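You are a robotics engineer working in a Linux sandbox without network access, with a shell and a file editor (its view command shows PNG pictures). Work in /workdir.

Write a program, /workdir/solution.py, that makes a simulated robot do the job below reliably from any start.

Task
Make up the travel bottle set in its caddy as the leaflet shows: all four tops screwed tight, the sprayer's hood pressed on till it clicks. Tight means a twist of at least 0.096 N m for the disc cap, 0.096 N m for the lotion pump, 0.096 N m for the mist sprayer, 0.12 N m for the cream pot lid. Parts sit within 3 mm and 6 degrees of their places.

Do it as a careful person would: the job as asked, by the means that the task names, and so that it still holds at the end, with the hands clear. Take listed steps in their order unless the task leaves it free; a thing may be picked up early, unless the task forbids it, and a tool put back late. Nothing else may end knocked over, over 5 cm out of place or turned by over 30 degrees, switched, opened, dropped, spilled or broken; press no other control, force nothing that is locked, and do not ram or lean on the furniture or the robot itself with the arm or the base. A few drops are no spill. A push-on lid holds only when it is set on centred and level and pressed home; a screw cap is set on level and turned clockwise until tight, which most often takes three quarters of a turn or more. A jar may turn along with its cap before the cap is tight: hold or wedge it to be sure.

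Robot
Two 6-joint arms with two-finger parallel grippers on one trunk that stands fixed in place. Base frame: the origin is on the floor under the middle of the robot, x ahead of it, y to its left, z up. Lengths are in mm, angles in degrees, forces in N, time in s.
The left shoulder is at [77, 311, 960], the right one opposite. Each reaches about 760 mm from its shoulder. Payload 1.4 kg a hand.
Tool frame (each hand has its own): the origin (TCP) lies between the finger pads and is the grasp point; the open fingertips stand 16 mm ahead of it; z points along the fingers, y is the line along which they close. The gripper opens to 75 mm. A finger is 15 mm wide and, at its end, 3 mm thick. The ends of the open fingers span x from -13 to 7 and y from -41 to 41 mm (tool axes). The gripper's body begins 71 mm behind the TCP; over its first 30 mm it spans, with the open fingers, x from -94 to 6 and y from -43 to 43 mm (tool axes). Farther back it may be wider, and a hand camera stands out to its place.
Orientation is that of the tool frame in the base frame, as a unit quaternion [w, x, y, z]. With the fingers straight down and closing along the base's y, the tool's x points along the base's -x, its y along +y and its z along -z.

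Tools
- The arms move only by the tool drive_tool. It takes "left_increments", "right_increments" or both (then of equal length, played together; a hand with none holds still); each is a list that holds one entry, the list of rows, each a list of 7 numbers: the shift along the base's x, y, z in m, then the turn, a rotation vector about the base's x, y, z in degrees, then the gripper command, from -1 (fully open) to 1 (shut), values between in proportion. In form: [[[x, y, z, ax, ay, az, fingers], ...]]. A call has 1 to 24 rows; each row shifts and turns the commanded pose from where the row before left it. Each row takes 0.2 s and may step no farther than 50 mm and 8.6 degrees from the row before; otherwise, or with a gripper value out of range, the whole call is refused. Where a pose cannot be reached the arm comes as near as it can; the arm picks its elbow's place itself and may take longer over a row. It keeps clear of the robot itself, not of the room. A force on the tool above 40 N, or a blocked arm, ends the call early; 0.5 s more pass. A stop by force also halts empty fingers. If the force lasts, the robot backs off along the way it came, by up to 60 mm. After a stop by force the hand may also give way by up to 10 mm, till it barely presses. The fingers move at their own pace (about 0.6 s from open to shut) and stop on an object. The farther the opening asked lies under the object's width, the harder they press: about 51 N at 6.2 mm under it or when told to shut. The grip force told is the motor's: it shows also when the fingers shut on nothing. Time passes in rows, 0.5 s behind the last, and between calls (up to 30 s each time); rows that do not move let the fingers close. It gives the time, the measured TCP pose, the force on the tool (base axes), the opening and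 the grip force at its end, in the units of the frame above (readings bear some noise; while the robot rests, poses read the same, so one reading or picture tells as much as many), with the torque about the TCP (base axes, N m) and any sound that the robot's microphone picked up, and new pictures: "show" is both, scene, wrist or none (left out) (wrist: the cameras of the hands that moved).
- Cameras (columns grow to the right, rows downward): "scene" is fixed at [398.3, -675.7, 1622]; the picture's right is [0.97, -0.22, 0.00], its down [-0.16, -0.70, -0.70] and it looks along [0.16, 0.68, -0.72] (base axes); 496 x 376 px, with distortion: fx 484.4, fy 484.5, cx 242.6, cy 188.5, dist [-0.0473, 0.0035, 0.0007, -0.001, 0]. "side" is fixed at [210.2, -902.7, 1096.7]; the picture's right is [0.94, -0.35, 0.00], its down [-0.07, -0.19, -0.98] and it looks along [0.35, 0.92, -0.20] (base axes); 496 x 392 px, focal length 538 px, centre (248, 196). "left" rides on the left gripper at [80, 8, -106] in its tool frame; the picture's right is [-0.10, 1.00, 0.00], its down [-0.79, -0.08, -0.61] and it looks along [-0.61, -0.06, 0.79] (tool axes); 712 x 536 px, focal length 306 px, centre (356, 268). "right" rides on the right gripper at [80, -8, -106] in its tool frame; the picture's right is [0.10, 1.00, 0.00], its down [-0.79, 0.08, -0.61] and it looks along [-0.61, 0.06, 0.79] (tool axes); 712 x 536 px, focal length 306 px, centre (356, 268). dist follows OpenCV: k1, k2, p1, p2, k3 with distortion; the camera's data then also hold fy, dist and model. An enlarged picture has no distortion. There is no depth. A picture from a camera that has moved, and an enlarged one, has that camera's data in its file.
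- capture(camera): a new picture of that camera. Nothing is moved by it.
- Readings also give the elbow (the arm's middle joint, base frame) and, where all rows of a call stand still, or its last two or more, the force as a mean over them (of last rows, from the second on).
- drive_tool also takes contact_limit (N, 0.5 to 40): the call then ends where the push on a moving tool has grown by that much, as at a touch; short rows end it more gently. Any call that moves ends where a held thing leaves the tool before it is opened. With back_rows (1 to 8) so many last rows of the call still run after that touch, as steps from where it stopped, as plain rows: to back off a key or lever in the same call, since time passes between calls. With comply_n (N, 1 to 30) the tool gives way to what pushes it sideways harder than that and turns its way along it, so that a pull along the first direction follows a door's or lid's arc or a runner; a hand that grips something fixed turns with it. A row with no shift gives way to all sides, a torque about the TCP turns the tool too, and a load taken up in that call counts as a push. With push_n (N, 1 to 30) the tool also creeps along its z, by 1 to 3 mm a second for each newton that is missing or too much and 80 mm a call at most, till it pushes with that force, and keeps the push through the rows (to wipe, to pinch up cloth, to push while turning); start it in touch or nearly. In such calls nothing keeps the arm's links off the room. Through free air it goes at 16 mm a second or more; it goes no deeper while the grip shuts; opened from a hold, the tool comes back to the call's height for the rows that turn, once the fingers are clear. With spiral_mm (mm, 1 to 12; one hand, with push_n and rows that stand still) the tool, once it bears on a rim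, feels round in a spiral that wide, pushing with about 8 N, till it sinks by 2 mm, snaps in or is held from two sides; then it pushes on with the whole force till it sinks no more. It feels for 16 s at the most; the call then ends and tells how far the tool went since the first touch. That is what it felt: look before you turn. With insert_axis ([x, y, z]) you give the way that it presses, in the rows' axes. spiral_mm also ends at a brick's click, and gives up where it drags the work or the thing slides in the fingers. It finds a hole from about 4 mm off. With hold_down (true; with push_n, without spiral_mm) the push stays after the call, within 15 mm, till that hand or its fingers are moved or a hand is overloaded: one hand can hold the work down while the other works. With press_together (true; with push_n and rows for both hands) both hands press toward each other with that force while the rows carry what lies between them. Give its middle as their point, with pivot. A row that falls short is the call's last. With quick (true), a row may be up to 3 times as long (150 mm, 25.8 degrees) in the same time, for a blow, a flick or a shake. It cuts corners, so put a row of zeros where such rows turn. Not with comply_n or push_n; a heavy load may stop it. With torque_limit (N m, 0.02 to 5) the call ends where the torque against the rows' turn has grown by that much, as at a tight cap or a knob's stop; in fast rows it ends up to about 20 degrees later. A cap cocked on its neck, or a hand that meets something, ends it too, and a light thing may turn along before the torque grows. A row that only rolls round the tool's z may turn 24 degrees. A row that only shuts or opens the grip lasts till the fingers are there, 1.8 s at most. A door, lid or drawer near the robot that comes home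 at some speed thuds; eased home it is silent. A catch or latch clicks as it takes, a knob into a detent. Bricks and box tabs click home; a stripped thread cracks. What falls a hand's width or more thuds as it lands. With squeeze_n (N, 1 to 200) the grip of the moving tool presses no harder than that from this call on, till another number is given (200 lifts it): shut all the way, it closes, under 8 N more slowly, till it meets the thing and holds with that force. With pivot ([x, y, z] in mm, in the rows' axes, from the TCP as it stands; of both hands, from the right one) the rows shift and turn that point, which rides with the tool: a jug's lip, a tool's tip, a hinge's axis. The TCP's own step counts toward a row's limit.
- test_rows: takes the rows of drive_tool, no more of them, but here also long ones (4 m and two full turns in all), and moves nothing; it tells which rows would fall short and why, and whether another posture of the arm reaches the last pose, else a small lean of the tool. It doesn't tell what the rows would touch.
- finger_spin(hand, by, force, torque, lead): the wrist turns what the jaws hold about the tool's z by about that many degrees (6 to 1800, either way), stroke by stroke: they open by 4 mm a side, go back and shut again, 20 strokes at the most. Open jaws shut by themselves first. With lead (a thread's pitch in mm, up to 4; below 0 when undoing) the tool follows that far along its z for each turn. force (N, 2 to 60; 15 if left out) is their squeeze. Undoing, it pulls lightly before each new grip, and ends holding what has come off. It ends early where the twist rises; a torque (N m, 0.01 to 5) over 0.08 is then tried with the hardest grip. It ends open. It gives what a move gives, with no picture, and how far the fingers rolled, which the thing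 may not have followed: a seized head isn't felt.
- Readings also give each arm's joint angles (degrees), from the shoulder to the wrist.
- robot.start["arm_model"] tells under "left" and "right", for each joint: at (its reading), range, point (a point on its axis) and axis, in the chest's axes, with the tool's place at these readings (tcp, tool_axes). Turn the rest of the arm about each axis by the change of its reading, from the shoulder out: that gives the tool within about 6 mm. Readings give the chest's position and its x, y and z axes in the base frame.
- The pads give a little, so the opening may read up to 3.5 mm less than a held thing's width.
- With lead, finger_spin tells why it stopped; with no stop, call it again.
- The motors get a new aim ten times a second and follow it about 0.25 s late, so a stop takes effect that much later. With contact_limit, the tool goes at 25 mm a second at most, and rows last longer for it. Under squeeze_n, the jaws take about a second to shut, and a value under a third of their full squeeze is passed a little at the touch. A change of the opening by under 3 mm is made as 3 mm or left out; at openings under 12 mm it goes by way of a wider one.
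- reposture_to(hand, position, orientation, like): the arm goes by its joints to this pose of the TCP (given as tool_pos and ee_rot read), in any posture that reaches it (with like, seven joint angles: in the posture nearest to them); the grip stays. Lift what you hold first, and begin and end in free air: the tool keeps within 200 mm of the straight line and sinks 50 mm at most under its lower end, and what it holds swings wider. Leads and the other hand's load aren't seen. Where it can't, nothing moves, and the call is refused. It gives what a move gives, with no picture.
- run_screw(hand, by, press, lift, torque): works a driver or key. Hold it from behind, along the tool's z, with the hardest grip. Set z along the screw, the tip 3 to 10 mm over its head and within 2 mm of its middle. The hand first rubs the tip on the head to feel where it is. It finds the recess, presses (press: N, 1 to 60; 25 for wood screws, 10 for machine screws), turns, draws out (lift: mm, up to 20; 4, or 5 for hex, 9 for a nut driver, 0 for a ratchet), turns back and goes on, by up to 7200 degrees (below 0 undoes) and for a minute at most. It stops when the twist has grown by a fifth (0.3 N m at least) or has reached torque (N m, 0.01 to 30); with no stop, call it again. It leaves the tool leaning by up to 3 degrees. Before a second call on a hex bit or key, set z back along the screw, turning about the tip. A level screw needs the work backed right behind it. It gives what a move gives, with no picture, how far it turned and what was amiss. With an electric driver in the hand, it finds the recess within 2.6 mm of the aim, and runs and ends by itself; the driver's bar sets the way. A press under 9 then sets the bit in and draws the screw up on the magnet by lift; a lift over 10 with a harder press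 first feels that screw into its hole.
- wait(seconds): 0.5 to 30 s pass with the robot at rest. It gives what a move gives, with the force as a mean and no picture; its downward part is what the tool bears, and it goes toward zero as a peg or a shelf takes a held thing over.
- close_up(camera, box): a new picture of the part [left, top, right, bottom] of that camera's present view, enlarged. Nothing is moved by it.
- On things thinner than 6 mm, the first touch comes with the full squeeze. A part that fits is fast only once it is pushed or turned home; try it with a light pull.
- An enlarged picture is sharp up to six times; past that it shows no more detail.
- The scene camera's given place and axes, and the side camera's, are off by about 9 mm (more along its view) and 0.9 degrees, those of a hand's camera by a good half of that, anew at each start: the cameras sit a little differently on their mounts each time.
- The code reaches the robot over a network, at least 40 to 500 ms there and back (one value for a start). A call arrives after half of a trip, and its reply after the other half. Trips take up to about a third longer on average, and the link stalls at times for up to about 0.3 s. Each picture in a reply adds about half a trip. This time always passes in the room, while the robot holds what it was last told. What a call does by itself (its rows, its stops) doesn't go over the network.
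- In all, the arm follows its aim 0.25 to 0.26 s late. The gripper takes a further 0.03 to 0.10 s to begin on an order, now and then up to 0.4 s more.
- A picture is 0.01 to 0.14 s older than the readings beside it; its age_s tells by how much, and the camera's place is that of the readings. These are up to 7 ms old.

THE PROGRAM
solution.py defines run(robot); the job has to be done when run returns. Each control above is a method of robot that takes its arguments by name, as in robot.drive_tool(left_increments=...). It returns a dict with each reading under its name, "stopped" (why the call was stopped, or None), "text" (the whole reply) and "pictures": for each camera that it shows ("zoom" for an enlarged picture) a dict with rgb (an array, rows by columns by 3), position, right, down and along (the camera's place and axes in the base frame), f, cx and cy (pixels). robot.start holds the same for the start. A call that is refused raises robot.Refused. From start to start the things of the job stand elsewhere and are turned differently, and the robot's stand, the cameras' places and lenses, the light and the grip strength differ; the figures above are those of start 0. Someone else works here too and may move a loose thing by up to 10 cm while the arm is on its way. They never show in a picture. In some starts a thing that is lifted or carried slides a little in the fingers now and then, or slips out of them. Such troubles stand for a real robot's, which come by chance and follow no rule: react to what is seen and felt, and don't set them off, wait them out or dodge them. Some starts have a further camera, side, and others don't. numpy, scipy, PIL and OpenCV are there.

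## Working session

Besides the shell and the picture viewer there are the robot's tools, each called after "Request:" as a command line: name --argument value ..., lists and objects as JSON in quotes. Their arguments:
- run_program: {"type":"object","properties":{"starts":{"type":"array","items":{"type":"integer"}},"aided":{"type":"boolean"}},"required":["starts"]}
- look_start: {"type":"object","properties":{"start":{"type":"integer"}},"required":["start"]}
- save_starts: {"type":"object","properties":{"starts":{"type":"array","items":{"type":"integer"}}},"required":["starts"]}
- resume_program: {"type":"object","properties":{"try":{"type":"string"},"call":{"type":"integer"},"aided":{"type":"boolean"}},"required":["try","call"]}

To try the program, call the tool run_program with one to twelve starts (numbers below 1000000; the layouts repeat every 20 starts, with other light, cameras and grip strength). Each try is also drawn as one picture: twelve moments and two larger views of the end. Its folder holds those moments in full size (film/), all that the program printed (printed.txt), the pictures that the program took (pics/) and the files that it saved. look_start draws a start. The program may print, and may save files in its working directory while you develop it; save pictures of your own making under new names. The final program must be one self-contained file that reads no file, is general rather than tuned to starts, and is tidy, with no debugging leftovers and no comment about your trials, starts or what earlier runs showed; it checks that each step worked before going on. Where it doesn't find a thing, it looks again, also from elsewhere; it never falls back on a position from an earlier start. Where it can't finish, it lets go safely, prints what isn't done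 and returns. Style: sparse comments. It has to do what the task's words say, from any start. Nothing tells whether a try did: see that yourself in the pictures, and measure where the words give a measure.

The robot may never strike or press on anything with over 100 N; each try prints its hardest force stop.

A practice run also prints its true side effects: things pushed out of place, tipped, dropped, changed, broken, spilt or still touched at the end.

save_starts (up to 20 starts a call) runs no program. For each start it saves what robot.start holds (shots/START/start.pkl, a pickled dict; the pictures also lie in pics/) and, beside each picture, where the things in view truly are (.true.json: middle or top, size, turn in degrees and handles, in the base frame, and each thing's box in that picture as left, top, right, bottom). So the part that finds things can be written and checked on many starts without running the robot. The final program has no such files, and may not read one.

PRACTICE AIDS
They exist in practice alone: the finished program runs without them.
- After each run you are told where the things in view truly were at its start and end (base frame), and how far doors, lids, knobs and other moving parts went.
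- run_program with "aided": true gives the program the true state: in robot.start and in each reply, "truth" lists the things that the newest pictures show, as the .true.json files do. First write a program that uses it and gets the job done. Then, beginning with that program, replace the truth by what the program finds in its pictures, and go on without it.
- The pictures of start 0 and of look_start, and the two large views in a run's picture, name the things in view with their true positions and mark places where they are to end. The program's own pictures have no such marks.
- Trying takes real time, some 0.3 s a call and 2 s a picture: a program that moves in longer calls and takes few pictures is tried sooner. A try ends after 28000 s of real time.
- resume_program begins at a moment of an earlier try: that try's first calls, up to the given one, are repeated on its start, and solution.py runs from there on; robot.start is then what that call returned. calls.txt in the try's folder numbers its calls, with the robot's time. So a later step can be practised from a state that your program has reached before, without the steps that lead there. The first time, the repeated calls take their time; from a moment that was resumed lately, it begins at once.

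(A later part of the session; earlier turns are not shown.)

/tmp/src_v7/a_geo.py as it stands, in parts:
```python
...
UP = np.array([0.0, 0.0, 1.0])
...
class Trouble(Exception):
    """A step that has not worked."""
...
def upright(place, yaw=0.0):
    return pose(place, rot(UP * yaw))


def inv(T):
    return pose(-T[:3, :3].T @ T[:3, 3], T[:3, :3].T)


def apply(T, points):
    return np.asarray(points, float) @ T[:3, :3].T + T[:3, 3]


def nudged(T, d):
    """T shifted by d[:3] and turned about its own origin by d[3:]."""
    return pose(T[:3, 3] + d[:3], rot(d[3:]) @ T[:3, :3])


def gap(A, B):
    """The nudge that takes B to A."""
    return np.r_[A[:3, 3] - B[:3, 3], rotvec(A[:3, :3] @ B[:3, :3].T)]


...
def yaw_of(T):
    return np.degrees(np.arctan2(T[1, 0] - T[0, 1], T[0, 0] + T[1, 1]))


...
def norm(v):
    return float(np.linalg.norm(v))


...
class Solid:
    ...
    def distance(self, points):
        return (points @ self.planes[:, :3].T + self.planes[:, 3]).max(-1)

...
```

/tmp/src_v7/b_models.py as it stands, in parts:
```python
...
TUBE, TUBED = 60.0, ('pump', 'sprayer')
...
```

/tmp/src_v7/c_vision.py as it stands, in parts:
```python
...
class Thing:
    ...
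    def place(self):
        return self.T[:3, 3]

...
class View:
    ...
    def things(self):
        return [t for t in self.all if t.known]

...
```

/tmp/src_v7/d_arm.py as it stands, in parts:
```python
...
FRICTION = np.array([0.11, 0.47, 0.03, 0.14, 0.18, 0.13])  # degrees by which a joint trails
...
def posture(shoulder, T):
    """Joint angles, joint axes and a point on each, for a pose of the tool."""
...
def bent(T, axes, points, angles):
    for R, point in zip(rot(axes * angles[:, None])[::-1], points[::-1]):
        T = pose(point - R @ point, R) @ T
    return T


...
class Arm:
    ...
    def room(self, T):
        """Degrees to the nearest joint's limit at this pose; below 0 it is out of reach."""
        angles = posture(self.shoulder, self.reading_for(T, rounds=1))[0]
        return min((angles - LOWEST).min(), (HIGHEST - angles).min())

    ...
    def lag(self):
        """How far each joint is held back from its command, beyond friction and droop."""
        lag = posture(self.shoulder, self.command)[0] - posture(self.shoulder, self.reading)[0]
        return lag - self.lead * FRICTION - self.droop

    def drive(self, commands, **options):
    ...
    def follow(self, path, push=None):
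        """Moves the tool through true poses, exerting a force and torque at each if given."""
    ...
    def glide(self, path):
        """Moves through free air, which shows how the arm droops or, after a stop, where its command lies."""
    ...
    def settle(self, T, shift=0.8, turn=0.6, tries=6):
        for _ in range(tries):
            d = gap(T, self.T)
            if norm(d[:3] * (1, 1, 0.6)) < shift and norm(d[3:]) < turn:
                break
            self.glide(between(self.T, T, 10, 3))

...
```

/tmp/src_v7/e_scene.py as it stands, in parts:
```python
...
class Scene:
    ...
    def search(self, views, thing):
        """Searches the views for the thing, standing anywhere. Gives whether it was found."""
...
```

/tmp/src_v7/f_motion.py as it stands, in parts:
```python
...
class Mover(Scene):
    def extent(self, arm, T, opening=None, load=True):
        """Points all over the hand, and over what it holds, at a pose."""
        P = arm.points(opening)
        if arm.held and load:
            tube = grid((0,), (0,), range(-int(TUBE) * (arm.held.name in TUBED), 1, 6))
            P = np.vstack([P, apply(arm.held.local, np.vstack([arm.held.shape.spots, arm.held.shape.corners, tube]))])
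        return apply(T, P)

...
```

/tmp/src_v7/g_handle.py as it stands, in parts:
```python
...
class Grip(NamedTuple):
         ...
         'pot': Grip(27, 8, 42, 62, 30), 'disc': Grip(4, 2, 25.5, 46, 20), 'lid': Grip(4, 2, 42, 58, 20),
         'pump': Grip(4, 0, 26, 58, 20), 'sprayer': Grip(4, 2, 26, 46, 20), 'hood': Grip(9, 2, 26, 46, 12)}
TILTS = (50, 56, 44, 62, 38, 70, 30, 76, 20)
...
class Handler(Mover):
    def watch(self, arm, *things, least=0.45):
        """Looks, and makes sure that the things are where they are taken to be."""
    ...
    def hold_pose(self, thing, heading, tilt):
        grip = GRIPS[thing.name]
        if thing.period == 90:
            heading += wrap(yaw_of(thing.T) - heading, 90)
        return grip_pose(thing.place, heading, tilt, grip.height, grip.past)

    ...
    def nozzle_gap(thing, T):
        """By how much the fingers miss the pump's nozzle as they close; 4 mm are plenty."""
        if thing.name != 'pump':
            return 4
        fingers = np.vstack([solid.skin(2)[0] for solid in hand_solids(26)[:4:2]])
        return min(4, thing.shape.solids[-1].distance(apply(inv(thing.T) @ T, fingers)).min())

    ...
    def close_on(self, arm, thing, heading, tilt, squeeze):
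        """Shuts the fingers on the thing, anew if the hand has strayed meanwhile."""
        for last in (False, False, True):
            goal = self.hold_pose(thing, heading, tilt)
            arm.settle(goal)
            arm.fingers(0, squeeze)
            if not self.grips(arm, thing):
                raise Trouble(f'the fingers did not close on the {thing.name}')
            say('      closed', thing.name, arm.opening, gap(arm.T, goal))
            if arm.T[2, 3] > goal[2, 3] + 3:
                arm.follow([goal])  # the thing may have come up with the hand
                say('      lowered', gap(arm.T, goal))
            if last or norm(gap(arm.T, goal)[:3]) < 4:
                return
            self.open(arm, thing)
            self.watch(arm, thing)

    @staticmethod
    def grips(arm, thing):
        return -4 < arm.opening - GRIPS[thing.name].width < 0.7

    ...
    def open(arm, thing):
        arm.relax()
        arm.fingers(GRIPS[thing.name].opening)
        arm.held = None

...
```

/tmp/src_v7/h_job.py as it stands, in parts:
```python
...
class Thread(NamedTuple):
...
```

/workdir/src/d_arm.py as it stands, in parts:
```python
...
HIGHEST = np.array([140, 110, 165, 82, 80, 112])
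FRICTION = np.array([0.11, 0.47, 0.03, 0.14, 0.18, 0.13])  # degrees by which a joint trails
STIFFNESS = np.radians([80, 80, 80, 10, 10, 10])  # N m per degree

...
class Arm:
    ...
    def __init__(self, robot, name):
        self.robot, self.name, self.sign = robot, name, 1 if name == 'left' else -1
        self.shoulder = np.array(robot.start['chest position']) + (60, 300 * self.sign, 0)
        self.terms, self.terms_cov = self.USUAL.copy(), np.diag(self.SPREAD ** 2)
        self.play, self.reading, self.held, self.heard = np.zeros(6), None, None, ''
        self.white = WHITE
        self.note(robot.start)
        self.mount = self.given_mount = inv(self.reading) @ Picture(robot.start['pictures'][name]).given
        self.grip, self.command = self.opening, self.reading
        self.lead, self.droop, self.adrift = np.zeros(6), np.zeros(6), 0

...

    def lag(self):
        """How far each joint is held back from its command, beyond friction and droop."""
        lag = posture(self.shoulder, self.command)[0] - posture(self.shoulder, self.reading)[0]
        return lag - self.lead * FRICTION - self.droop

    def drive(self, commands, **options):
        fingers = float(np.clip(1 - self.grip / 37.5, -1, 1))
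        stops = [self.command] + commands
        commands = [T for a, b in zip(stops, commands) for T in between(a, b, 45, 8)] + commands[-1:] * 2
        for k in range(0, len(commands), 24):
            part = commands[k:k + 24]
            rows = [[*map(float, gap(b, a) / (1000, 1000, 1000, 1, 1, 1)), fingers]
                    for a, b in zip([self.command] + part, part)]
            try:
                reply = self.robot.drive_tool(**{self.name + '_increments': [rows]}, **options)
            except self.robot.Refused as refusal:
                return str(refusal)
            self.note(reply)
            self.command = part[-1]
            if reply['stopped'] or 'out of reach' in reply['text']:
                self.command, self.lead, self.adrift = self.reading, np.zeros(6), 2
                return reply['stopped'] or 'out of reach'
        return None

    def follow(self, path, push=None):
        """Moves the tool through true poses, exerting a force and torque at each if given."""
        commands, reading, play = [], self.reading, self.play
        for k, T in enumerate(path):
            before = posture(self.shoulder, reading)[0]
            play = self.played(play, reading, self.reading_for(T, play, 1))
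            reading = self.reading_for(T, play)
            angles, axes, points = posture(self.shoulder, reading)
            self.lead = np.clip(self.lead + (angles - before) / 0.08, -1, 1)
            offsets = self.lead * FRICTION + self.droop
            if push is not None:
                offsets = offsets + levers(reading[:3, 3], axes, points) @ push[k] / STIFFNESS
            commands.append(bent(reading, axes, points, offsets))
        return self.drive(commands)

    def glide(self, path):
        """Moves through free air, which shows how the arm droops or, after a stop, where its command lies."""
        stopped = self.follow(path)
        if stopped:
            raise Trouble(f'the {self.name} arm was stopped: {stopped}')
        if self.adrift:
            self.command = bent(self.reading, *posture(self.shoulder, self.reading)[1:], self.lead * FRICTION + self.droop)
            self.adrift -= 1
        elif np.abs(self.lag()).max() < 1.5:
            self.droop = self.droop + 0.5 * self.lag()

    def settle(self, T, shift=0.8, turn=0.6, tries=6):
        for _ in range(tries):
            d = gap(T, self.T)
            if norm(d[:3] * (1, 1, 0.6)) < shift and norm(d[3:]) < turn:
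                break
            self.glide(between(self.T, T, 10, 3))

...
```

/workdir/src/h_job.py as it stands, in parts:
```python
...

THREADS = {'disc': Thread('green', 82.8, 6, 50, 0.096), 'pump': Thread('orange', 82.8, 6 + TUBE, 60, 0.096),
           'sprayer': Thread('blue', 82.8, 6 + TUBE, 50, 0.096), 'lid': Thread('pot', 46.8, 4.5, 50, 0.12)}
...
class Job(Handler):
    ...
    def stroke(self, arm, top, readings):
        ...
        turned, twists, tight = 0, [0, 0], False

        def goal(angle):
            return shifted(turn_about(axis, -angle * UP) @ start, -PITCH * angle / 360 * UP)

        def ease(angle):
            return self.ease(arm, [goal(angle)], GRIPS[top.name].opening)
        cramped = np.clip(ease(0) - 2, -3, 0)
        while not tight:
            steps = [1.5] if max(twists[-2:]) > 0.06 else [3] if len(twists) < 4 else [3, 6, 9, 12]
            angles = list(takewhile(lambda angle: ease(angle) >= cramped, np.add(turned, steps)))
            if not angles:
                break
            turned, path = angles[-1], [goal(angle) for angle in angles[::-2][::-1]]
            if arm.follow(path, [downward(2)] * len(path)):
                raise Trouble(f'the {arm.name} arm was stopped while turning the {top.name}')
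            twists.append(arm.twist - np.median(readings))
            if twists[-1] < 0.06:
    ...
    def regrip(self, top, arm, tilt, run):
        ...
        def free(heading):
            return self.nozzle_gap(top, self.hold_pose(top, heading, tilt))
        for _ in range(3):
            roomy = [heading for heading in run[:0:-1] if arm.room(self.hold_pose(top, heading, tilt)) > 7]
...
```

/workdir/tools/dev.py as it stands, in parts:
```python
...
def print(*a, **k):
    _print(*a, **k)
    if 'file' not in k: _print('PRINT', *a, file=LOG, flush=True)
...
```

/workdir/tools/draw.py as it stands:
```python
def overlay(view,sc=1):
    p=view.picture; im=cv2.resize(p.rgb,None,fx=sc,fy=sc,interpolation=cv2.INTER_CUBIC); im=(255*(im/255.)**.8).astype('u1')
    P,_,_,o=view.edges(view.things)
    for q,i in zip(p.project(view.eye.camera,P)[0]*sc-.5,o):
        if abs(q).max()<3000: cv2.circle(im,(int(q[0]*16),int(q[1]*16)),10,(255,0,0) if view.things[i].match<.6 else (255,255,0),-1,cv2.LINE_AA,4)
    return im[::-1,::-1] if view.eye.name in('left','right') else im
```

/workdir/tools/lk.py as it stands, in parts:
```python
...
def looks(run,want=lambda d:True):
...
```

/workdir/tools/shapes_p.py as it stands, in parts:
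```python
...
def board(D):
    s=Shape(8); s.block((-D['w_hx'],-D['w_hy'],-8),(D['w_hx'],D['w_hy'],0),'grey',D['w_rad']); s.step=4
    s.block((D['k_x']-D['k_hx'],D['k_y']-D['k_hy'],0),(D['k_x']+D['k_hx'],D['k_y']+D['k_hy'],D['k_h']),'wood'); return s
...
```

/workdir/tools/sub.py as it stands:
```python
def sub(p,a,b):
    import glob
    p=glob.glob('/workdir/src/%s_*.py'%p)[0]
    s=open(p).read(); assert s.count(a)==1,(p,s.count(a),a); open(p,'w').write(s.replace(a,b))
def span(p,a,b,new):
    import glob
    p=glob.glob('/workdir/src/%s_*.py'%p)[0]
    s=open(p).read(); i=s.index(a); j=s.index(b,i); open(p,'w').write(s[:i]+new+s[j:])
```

```bash
cd /workdir; python3 - <<'E'
import sys; sys.path.insert(0,'tools')
from sub import *
sub('d','FRICTION = np.array([0.11, 0.47, 0.03, 0.14, 0.18, 0.13])','FRICTION = np.array([0.11, 0.42, 0.16, 0.2, 0.19, 0.17])')
span('d','    def lag(self)','    def drive(','')
sub('d',"self.lead, self.droop, self.adrift","self.lead, self.bias, self.adrift")
sub('d','''            offsets = self.lead * FRICTION + self.droop
''','''            offsets = self.lead * FRICTION
''')
sub('d','commands.append(bent(reading, axes, points, offsets))','commands.append(nudged(bent(reading, axes, points, offsets), self.bias))')
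span('d','    def glide(self','    def settle(','''    def glide(self, path):
        """Moves through free air, which shows how the arm lies off its command or, after a stop, where that is."""
        stopped = self.follow(path)
        if stopped:
            raise Trouble(f'the {self.name} arm was stopped: {stopped}')
        due = bent(self.reading, *posture(self.shoulder, self.reading)[1:], self.lead * FRICTION)
        if self.adrift:
            self.command, self.adrift = nudged(due, self.bias), self.adrift - 1
        else:
            self.bias = np.clip((self.bias + gap(self.command, due)) / 2, -BIAS, BIAS)

''')
sub('d',"STIFFNESS = ","BIAS = np.array([12, 12, 12, 2, 2, 2])  # the most by which a free tool rests off its command\nSTIFFNESS = ")
E
grep -n "droop\|lag(" src/*.py tools/*.py | cut -c1-160; cd tools; cat > /tmp/e.py <<'E'
import sys; sys.path.insert(0,'/workdir/tools')
from lk import *
import re
for run in ('026_start51','026_start59'):
  L=open('/workdir/runs/%s/log.txt'%run).read(); n=int(re.search(r'STATE pump_on call (\d+)',L)[1])
  for S,arm,named,truth,d,reset in looks(run,lambda d:d['n']>n+15):
    top=S.named['pump']; top.local=upright(76.8*UP,yaw_of(top.local)); arm=S.left
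    for tilt in (56,62,66,70):
        print('tilt',tilt)
        for h in range(-76,49,8):
            T=S.hold_pose(top,h,tilt); P=S.extent(arm,T,58,False)
            cs={t.name:round(min(s.distance(apply(inv(t.T),P)).min() for s in t.shape.solids),1) for t in S.things[1:]}
            print('  ',h,'room %.1f'%arm.room(T),{k:float(v) for k,v in cs.items() if v<7},'board %.1f'%(P[:,2].min()-S.board.place[2]))
    break
  break
E
python3 /tmp/e.py
```

```text
tools/dry.py:33:        arm.T,arm.slope=arm.model(arm.reading,arm.play); arm.lead=np.zeros(6); arm.droop=np.zeros(6); arm.heard='snap'
tools/lagd.py:9:        L.append((np.abs(arm.lag()).max(),norm(inn[k][:3]),k-d['n'],posture(arm.shoulder,arm.reading)[0][2],d['n']))
tools/x7.py:17:            say('turned',tot+25-hd,np.array(M),'lag %.2f'%g,a.lag(),a.opening,a.squeeze,tru(S,'disc','green','caddy'))
tilt 56
   -76 room -22.2 {} board 72.0
   -68 room -0.7 {} board 72.0
   -60 room 18.2 {} board 72.0
   -52 room 28.9 {} board 72.0
   -44 room 36.2 {} board 72.0
   -36 room 41.2 {} board 72.0
   -28 room 44.5 {} board 72.0
   -20 room 46.3 {} board 72.0
   -12 room 46.6 {} board 72.0
   -4 room 45.4 {} board 72.0
   4 room 42.8 {} board 72.0
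   12 room 38.6 {} board 72.0
   20 room 32.4 {} board 72.0
   28 room 23.4 {} board 72.0
   36 room 9.4 {} board 72.0
   44 room -22.2 {} board 72.0
tilt 62
   -76 room -22.2 {} board 57.7
   -68 room 12.0 {} board 57.7
   -60 room 27.5 {'disc': 2.7} board 57.7
   -52 room 37.3 {'disc': 2.7} board 57.7
   -44 room 44.2 {'disc': 3.1} board 57.7
   -36 room 49.0 {'disc': 3.6} board 57.7
   -28 room 52.3 {'disc': 5.8} board 57.7
   -20 room 54.0 {} board 57.7
   -12 room 54.3 {} board 57.7
   -4 room 53.2 {} board 57.7
   4 room 50.7 {} board 57.7
   12 room 46.6 {} board 57.7
   20 room 40.6 {} board 57.7
   28 room 32.3 {} board 57.7
   36 room 20.0 {} board 57.7
   44 room -3.2 {} board 57.7
tilt 66
   -76 room -22.2 {} board 48.3
   -68 room 18.3 {'disc': 3.7} board 48.3
   -60 room 28.2 {'disc': 0.6} board 48.3
   -52 room 35.7 {'disc': -0.0} board 48.3
   -44 room 44.0 {'disc': 0.4} board 48.3
   -36 room 52.8 {'disc': 2.6} board 48.3
   -28 room 56.5 {'disc': 4.7} board 48.3
   -20 room 56.1 {} board 48.3
   -12 room 55.8 {} board 48.3
   -4 room 57.0 {} board 48.3
   4 room 55.0 {} board 48.3
   12 room 50.9 {} board 48.3
   20 room 42.9 {} board 48.3
   28 room 35.0 {} board 48.3
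   36 room 25.6 {} board 48.3
   44 room 5.8 {} board 48.3
tilt 70
   -76 room -2.9 {'disc': 6.0} board 39.1
   -68 room 18.4 {'disc': 0.5} board 39.1
   -60 room 25.6 {'disc': -2.5} board 39.1
   -52 room 33.6 {'disc': -3.0} board 39.1
   -44 room 42.4 {'disc': -2.5} board 39.1
   -36 room 51.6 {'disc': 0.3} board 39.1
   -28 room 49.9 {'disc': 4.7} board 39.1
   -20 room 48.1 {} board 39.1
   -12 room 47.8 {} board 39.1
   -4 room 48.9 {} board 39.1
   4 room 51.6 {} board 39.1
   12 room 50.0 {} board 39.1
   20 room 41.0 {} board 39.1
   28 room 32.6 {} board 39.1
   36 room 25.0 {} board 39.1
   44 room 12.7 {} board 39.1
```

```bash
cd /workdir; python3 - <<'E'
import sys; sys.path.insert(0,'tools')
from sub import *
sub('g',"'pump': Grip(4, 0, 26, 58, 20)","'pump': Grip(4, 0, 26, 53, 20)")
sub('h',"Thread('orange', 82.8, 6 + TUBE, 60, 0.096)","Thread('orange', 82.8, 6 + TUBE, 62, 0.096)")
sub('h','''            return self.nozzle_gap(top, self.hold_pose(top, heading, tilt))
''','''            return min(2.5, self.nozzle_gap(top, self.hold_pose(top, heading, tilt)))
''')
sub('h','        while not tight:\n','        while not tight and self.grips(arm, top):\n')
sub('g','''        for last in (False, False, True):
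''','''        for tolerance in (4, 4, 5, 6):
''')
sub('g','''            if last or norm(gap(arm.T, goal)[:3]) < 4:
                return
            self.open(arm, thing)
            self.watch(arm, thing)
''','''            if norm(gap(arm.T, goal)[:3]) < tolerance:
                return
            self.open(arm, thing)
            self.watch(arm, thing)
        raise Trouble(f'the hand does not get to the {thing.name}')
''')
E
sed -i 's/arm.droop=np.zeros(6)/arm.bias=np.zeros(6)/' tools/dry.py; grep -n "def grips" -A2 src/g_handle.py; grep -h "closed\|stroke" runs/02[56]*/log.txt | awk '{if($1=="closed") print $2,$3; else print $2,$NF}' | sort -k1,1 -k2,2n | awk '{if(!($1 in lo))lo[$1]=$2; hi[$1]=$2; n[$1]++} END{for(k in lo) print k,lo[k],hi[k],n[k]}'; cd tools; timeout 560 python3 dry.py many 0 8 .2 .07 .02 2>&1 | grep -v "^PLAN\|^TIGHT\|^PRESS" | cut -c1-170 | tail -60
```

```text
174:    def grips(arm, thing):
175-        return -4 < arm.opening - GRIPS[thing.name].width < 0.7
176-
orange 33.1 33.5 20
sprayer 24.4 25.5 412
lid 40.6 41.8 445
pump 15.5 25.3 516
pot 41.0 41.5 21
hood 25.1 25.5 35
disc 24.4 25.5 312
green 33.1 33.5 20
blue 33.1 33.5 20
021_start0 0 ok {'calls': 796, 'rows': 4362, 'looks': 152, 'minclear': np.float64(2.9), 'minroom': np.float64(4.3)} plans 14 caddy -1 37s
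021_start1 1 ok {'calls': 787, 'rows': 4184, 'looks': 137, 'minclear': np.float64(2.1), 'minroom': np.float64(2.7)} plans 11 caddy -2 23s
021_start2 2 ok {'calls': 775, 'rows': 4161, 'looks': 126, 'minclear': np.float64(2.3), 'minroom': np.float64(3.5)} plans 10 caddy -2 20s
021_start5 3 ok {'calls': 748, 'rows': 3945, 'looks': 123, 'minclear': np.float64(3.2), 'minroom': np.float64(3.9)} plans 10 caddy -2 22s
021_start6 4 ok {'calls': 812, 'rows': 4444, 'looks': 145, 'minclear': np.float64(3.2), 'minroom': np.float64(3.0)} plans 12 caddy -3 23s
021_start8 5 ok {'calls': 845, 'rows': 4348, 'looks': 156, 'minclear': np.float64(2.6), 'minroom': np.float64(2.9)} plans 13 caddy -2 22s
021_start0 6 ok {'calls': 832, 'rows': 4555, 'looks': 152, 'minclear': np.float64(3.2), 'minroom': np.float64(2.3)} plans 12 caddy -2 20s
021_start1 7 ok {'calls': 785, 'rows': 4229, 'looks': 141, 'minclear': np.float64(3.1), 'minroom': np.float64(3.0)} plans 11 caddy -1 21s
       MOVE orange [-20. 120.  -0.]
       TROUBLE ['orange'] the left arm was stopped: the held thing left the tool
       SLID pump 11
       SLID hood -15
       SLID lid 5
```

```bash
cd /workdir; grep -n -B4 -A5 "poor look" runs/026_start53/log.txt | grep -v est-true | cut -c1-250
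```

```text
263-#361 t=578 look left innov [-0.56  0.43  0.19 -0.    0.   -0.  ] all 0.82 board:0.95/19 pump:0.76/128[-0.  -0.1  0.   0.  -0.  -0.3] 0.8s
265-      closed pump 24.9 [-0.19 -1.31  0.85 -0.27 -0.26 -0.54]
266:      poor look 0.43
267-#370 t=591 look left innov [-0.12  0.28 -1.51  0.12  0.07  0.05] all 0.80 pump:0.69/232[-0.8  0.5 -0.8  0.1  0.3  0. ] 3.1s
269-      hold pump 0.7 0 match 0.69 -> 0.89 0 [ 0.34 -0.08  1.29  0.01 -0.22 -0.01]
270-      hold pump 6 0 match 0.69 -> 0.91 -0.15 [ 0.24 -0.06  1.24  0.01 -0.41 -0.1 ]
271-      taken pump [ 0.34 -0.08  1.29  0.01 -0.22 -0.01]
--
488-#802 t=1252 look left innov [-0.27  0.35  0.3  -0.01 -0.02 -0.  ] all 0.69 board:0.90/10 lid:0.55/166 hood:0.71/93[ 0.6 -1.5 -0.  -0.  -0.   0. ] 0.6s
490-      closed hood 25.2 [-1.16  0.52 -2.75  0.31  0.36  0.13]
491:      poor look 0.47
492:      poor look 0.49
493-#810 t=1261 look left innov [-2.17  1.55 -0.87  0.01 -0.02 -0.16] all 0.89 board:1.00/17 hood:0.18/67[-2.2  1.5 -0.9  0.  -0.  -0.2] 5.8s
495-      hold hood 0.7 0 match 0.18 -> 0.79 0 [ 1.08 -1.08  2.8  -0.08 -0.05  0.01]
496-      hold hood 6 0 match 0.18 -> 0.78 -0.15 [ 0.91 -0.84  3.46 -2.8  -2.32  0.1 ]
497-      hold hood 6 18 match 0.18 -> 0.83 -0.15 [ 1.23 -1.18  3.24 -2.12 -1.66  0.06]
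```

```bash
cd /workdir; ls; wc -l src/*.py; cat tools/build.sh; cat tools/dev.py; cat tools/full.py
```

```text
frames
pics
runs
shots
solution.py
src
start0
tools
  239 src/a_geo.py
  161 src/b_models.py
  434 src/c_vision.py
  216 src/d_arm.py
  153 src/e_scene.py
  182 src/f_motion.py
  363 src/g_handle.py
  249 src/h_job.py
 1997 total
#!/bin/bash
# usage: build.sh [extra files...]  -> solution.py
cd /workdir; cat src/[a-h]_*.py "$@" > solution.py; python -c "import ast;ast.parse(open('solution.py').read())"


# ================================================================ dev hooks
import pickle, time, os, traceback, sys
np.set_printoptions(precision=2, suppress=True, linewidth=220)
exec(open('/workdir/tools/draw.py').read())
LOG = open('log.txt', 'w')
def say(*a): print(*a, file=LOG, flush=True)
_print = print
def print(*a, **k):
    _print(*a, **k)
    if 'file' not in k: _print('PRINT', *a, file=LOG, flush=True)
Job.done=property(lambda S:{t.name for t in S.things if t.done},lambda S,v:[setattr(t,'done',t.name in v) for t in S.things])
class Spy:
    def __init__(s, robot):
        s.r, s.start, s.Refused, s.n, s.t = robot, robot.start, robot.Refused, 0, 0; s.truth = None
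        s.f = open('calls.pkl', 'wb'); s.keep('start', {}, robot.start)
    def keep(s, name, k, r):
        r = dict(r); r['pictures'] = {c: {a: b for a, b in p.items() if a != 'rgb'} for c, p in (r.get('pictures') or {}).items()}
        pickle.dump((name, k, r), s.f); s.f.flush()
    def __getattr__(s, name):
        def call(**k):
            r = getattr(s.r, name)(**k); s.n += 1; s.keep(name, k, r); s.t = r.get('time', s.t); s.truth = r.get('truth')
            extra = {a: b for a, b in r.items() if a not in s.start and a not in ('truth','stops so far','taken') and 'mean force' not in a and 'joints allow' not in a and b}
            if r.get('stopped') or (extra and name not in('capture','close_up')): say('  #%d' % s.n, name, 'stopped:', r.get('stopped'), extra)
            return r
        return call
TRUE=dict(green='green refill bottle',orange='orange refill bottle',blue='blue refill bottle',pot='pink cream pot',disc='disc cap',pump='lotion pump',sprayer='mist sprayer',hood='sprayer hood',lid='cream pot lid',caddy='bottle caddy')
_look = Scene.look
def look(self, eye, *things, **k):
    pickle.dump(dict(snapshot(self),arm=eye.name,named=[t.name for t in things]),LOOKS); LOOKS.flush()
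    T0, before = eye.T, {t: t.T for t in self.things if t.known}; t0 = time.time()
    v = _look(self, eye, *things, **k); n = self.robot.n
    say('#%d t=%.0f look %s innov' % (n, self.robot.t, eye.name), gap(eye.T, T0), 'all %.2f' % v.match(), ' '.join('%s:%.2f/%d%s' % (t.name, t.match, t.support, gap(t.T, before[t]).round(1) if t in things or t.parent is eye else '') for t in v.things if t.support and (t in things or t.match < .6 or t.parent is eye or t is self.board)), '%.1fs' % (time.time() - t0))
    tr=getattr(self.robot,'truth',None) or []; tr=tr['things'] if isinstance(tr,dict) else tr
    for t in v.things:
        for d in tr:
            if d['name']==TRUE.get(t.name) and (t in things or t.parent is eye):
                B=pose((575,25,748))@inv(self.board.T)@t.T; mid=t.shape.middle*(t.name not in('pump','sprayer'))+(t.name in('pump','sprayer'))*np.array([0,0,-12.])
                say('      %s est-true'%t.name,(apply(B,mid)-d['centre']).round(1),'lean %.1f/%s'%(lean_of(B),d.get('tilt')),'yaw %.0f/%s'%(yaw_of(B),d.get('yaw')),d.get('foot_top_z'))
    os.makedirs('ov', exist_ok=True)
    cv2.imwrite('ov/%03d.jpg' % n, overlay(v)[:, :, ::-1], [1, 85])
    return v
Scene.look = look
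LOOKS=open('looks.pkl','wb')
def snapshot(S):
    return dict(n=S.robot.n, things={t.name: (t.local, t.parent and t.parent.name, t.slack, t.rest, t.depth) for t in S.things},
        arms={a.name: {k: (v if k != 'held' else v and v.name) for k, v in vars(a).items() if k not in ('robot', 'reply')} for a in S.arms},
        done=S.done, holes={t.name: h.offset for t, h in S.holes.items()})
def save_state(S, tag):
    pickle.dump(snapshot(S), open('state_%s.pkl' % tag, 'wb'))
    say('STATE', tag, 'call', S.robot.n)
def load_state(S, path):
    d = pickle.load(open(path, 'rb')); nodes = {**S.named, 'left': S.left, 'right': S.right, None: None}
    for k, (l, p, sl, r, dp) in d['things'].items(): t = S.named[k]; t.local, t.parent, t.slack, t.rest, t.depth = l, nodes[p], sl, r, dp
    for a in S.arms: vars(a).update(d['arms'][a.name]); a.held = nodes[a.held]
    S.done = d['done']; S.holes = {S.named[k]: Spot(S.block, o, TUBE) for k, o in d['holes'].items()}
def guarded(f):
    def run(robot):
        try: f(Spy(robot))
        except Exception: say(traceback.format_exc()); print(traceback.format_exc()[-200:])
    return run
def resume(robot,cls,run,tag,base=None):
    g={}; src=open('/workdir/tools/rep.py').read(); exec('import glob,pickle,os,cv2\n'+src[src.index('def calls'):],g)
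    S=cls(g['Replay']('/workdir/runs/'+(base or run))); load_state(S,'/workdir/runs/%s/state_%s.pkl'%(run,tag)); S.robot=robot
    for a in S.arms: a.robot=robot
    robot.n=pickle.load(open('/workdir/runs/%s/state_%s.pkl'%(run,tag),'rb'))['n']
    return S
run = guarded(run)
```

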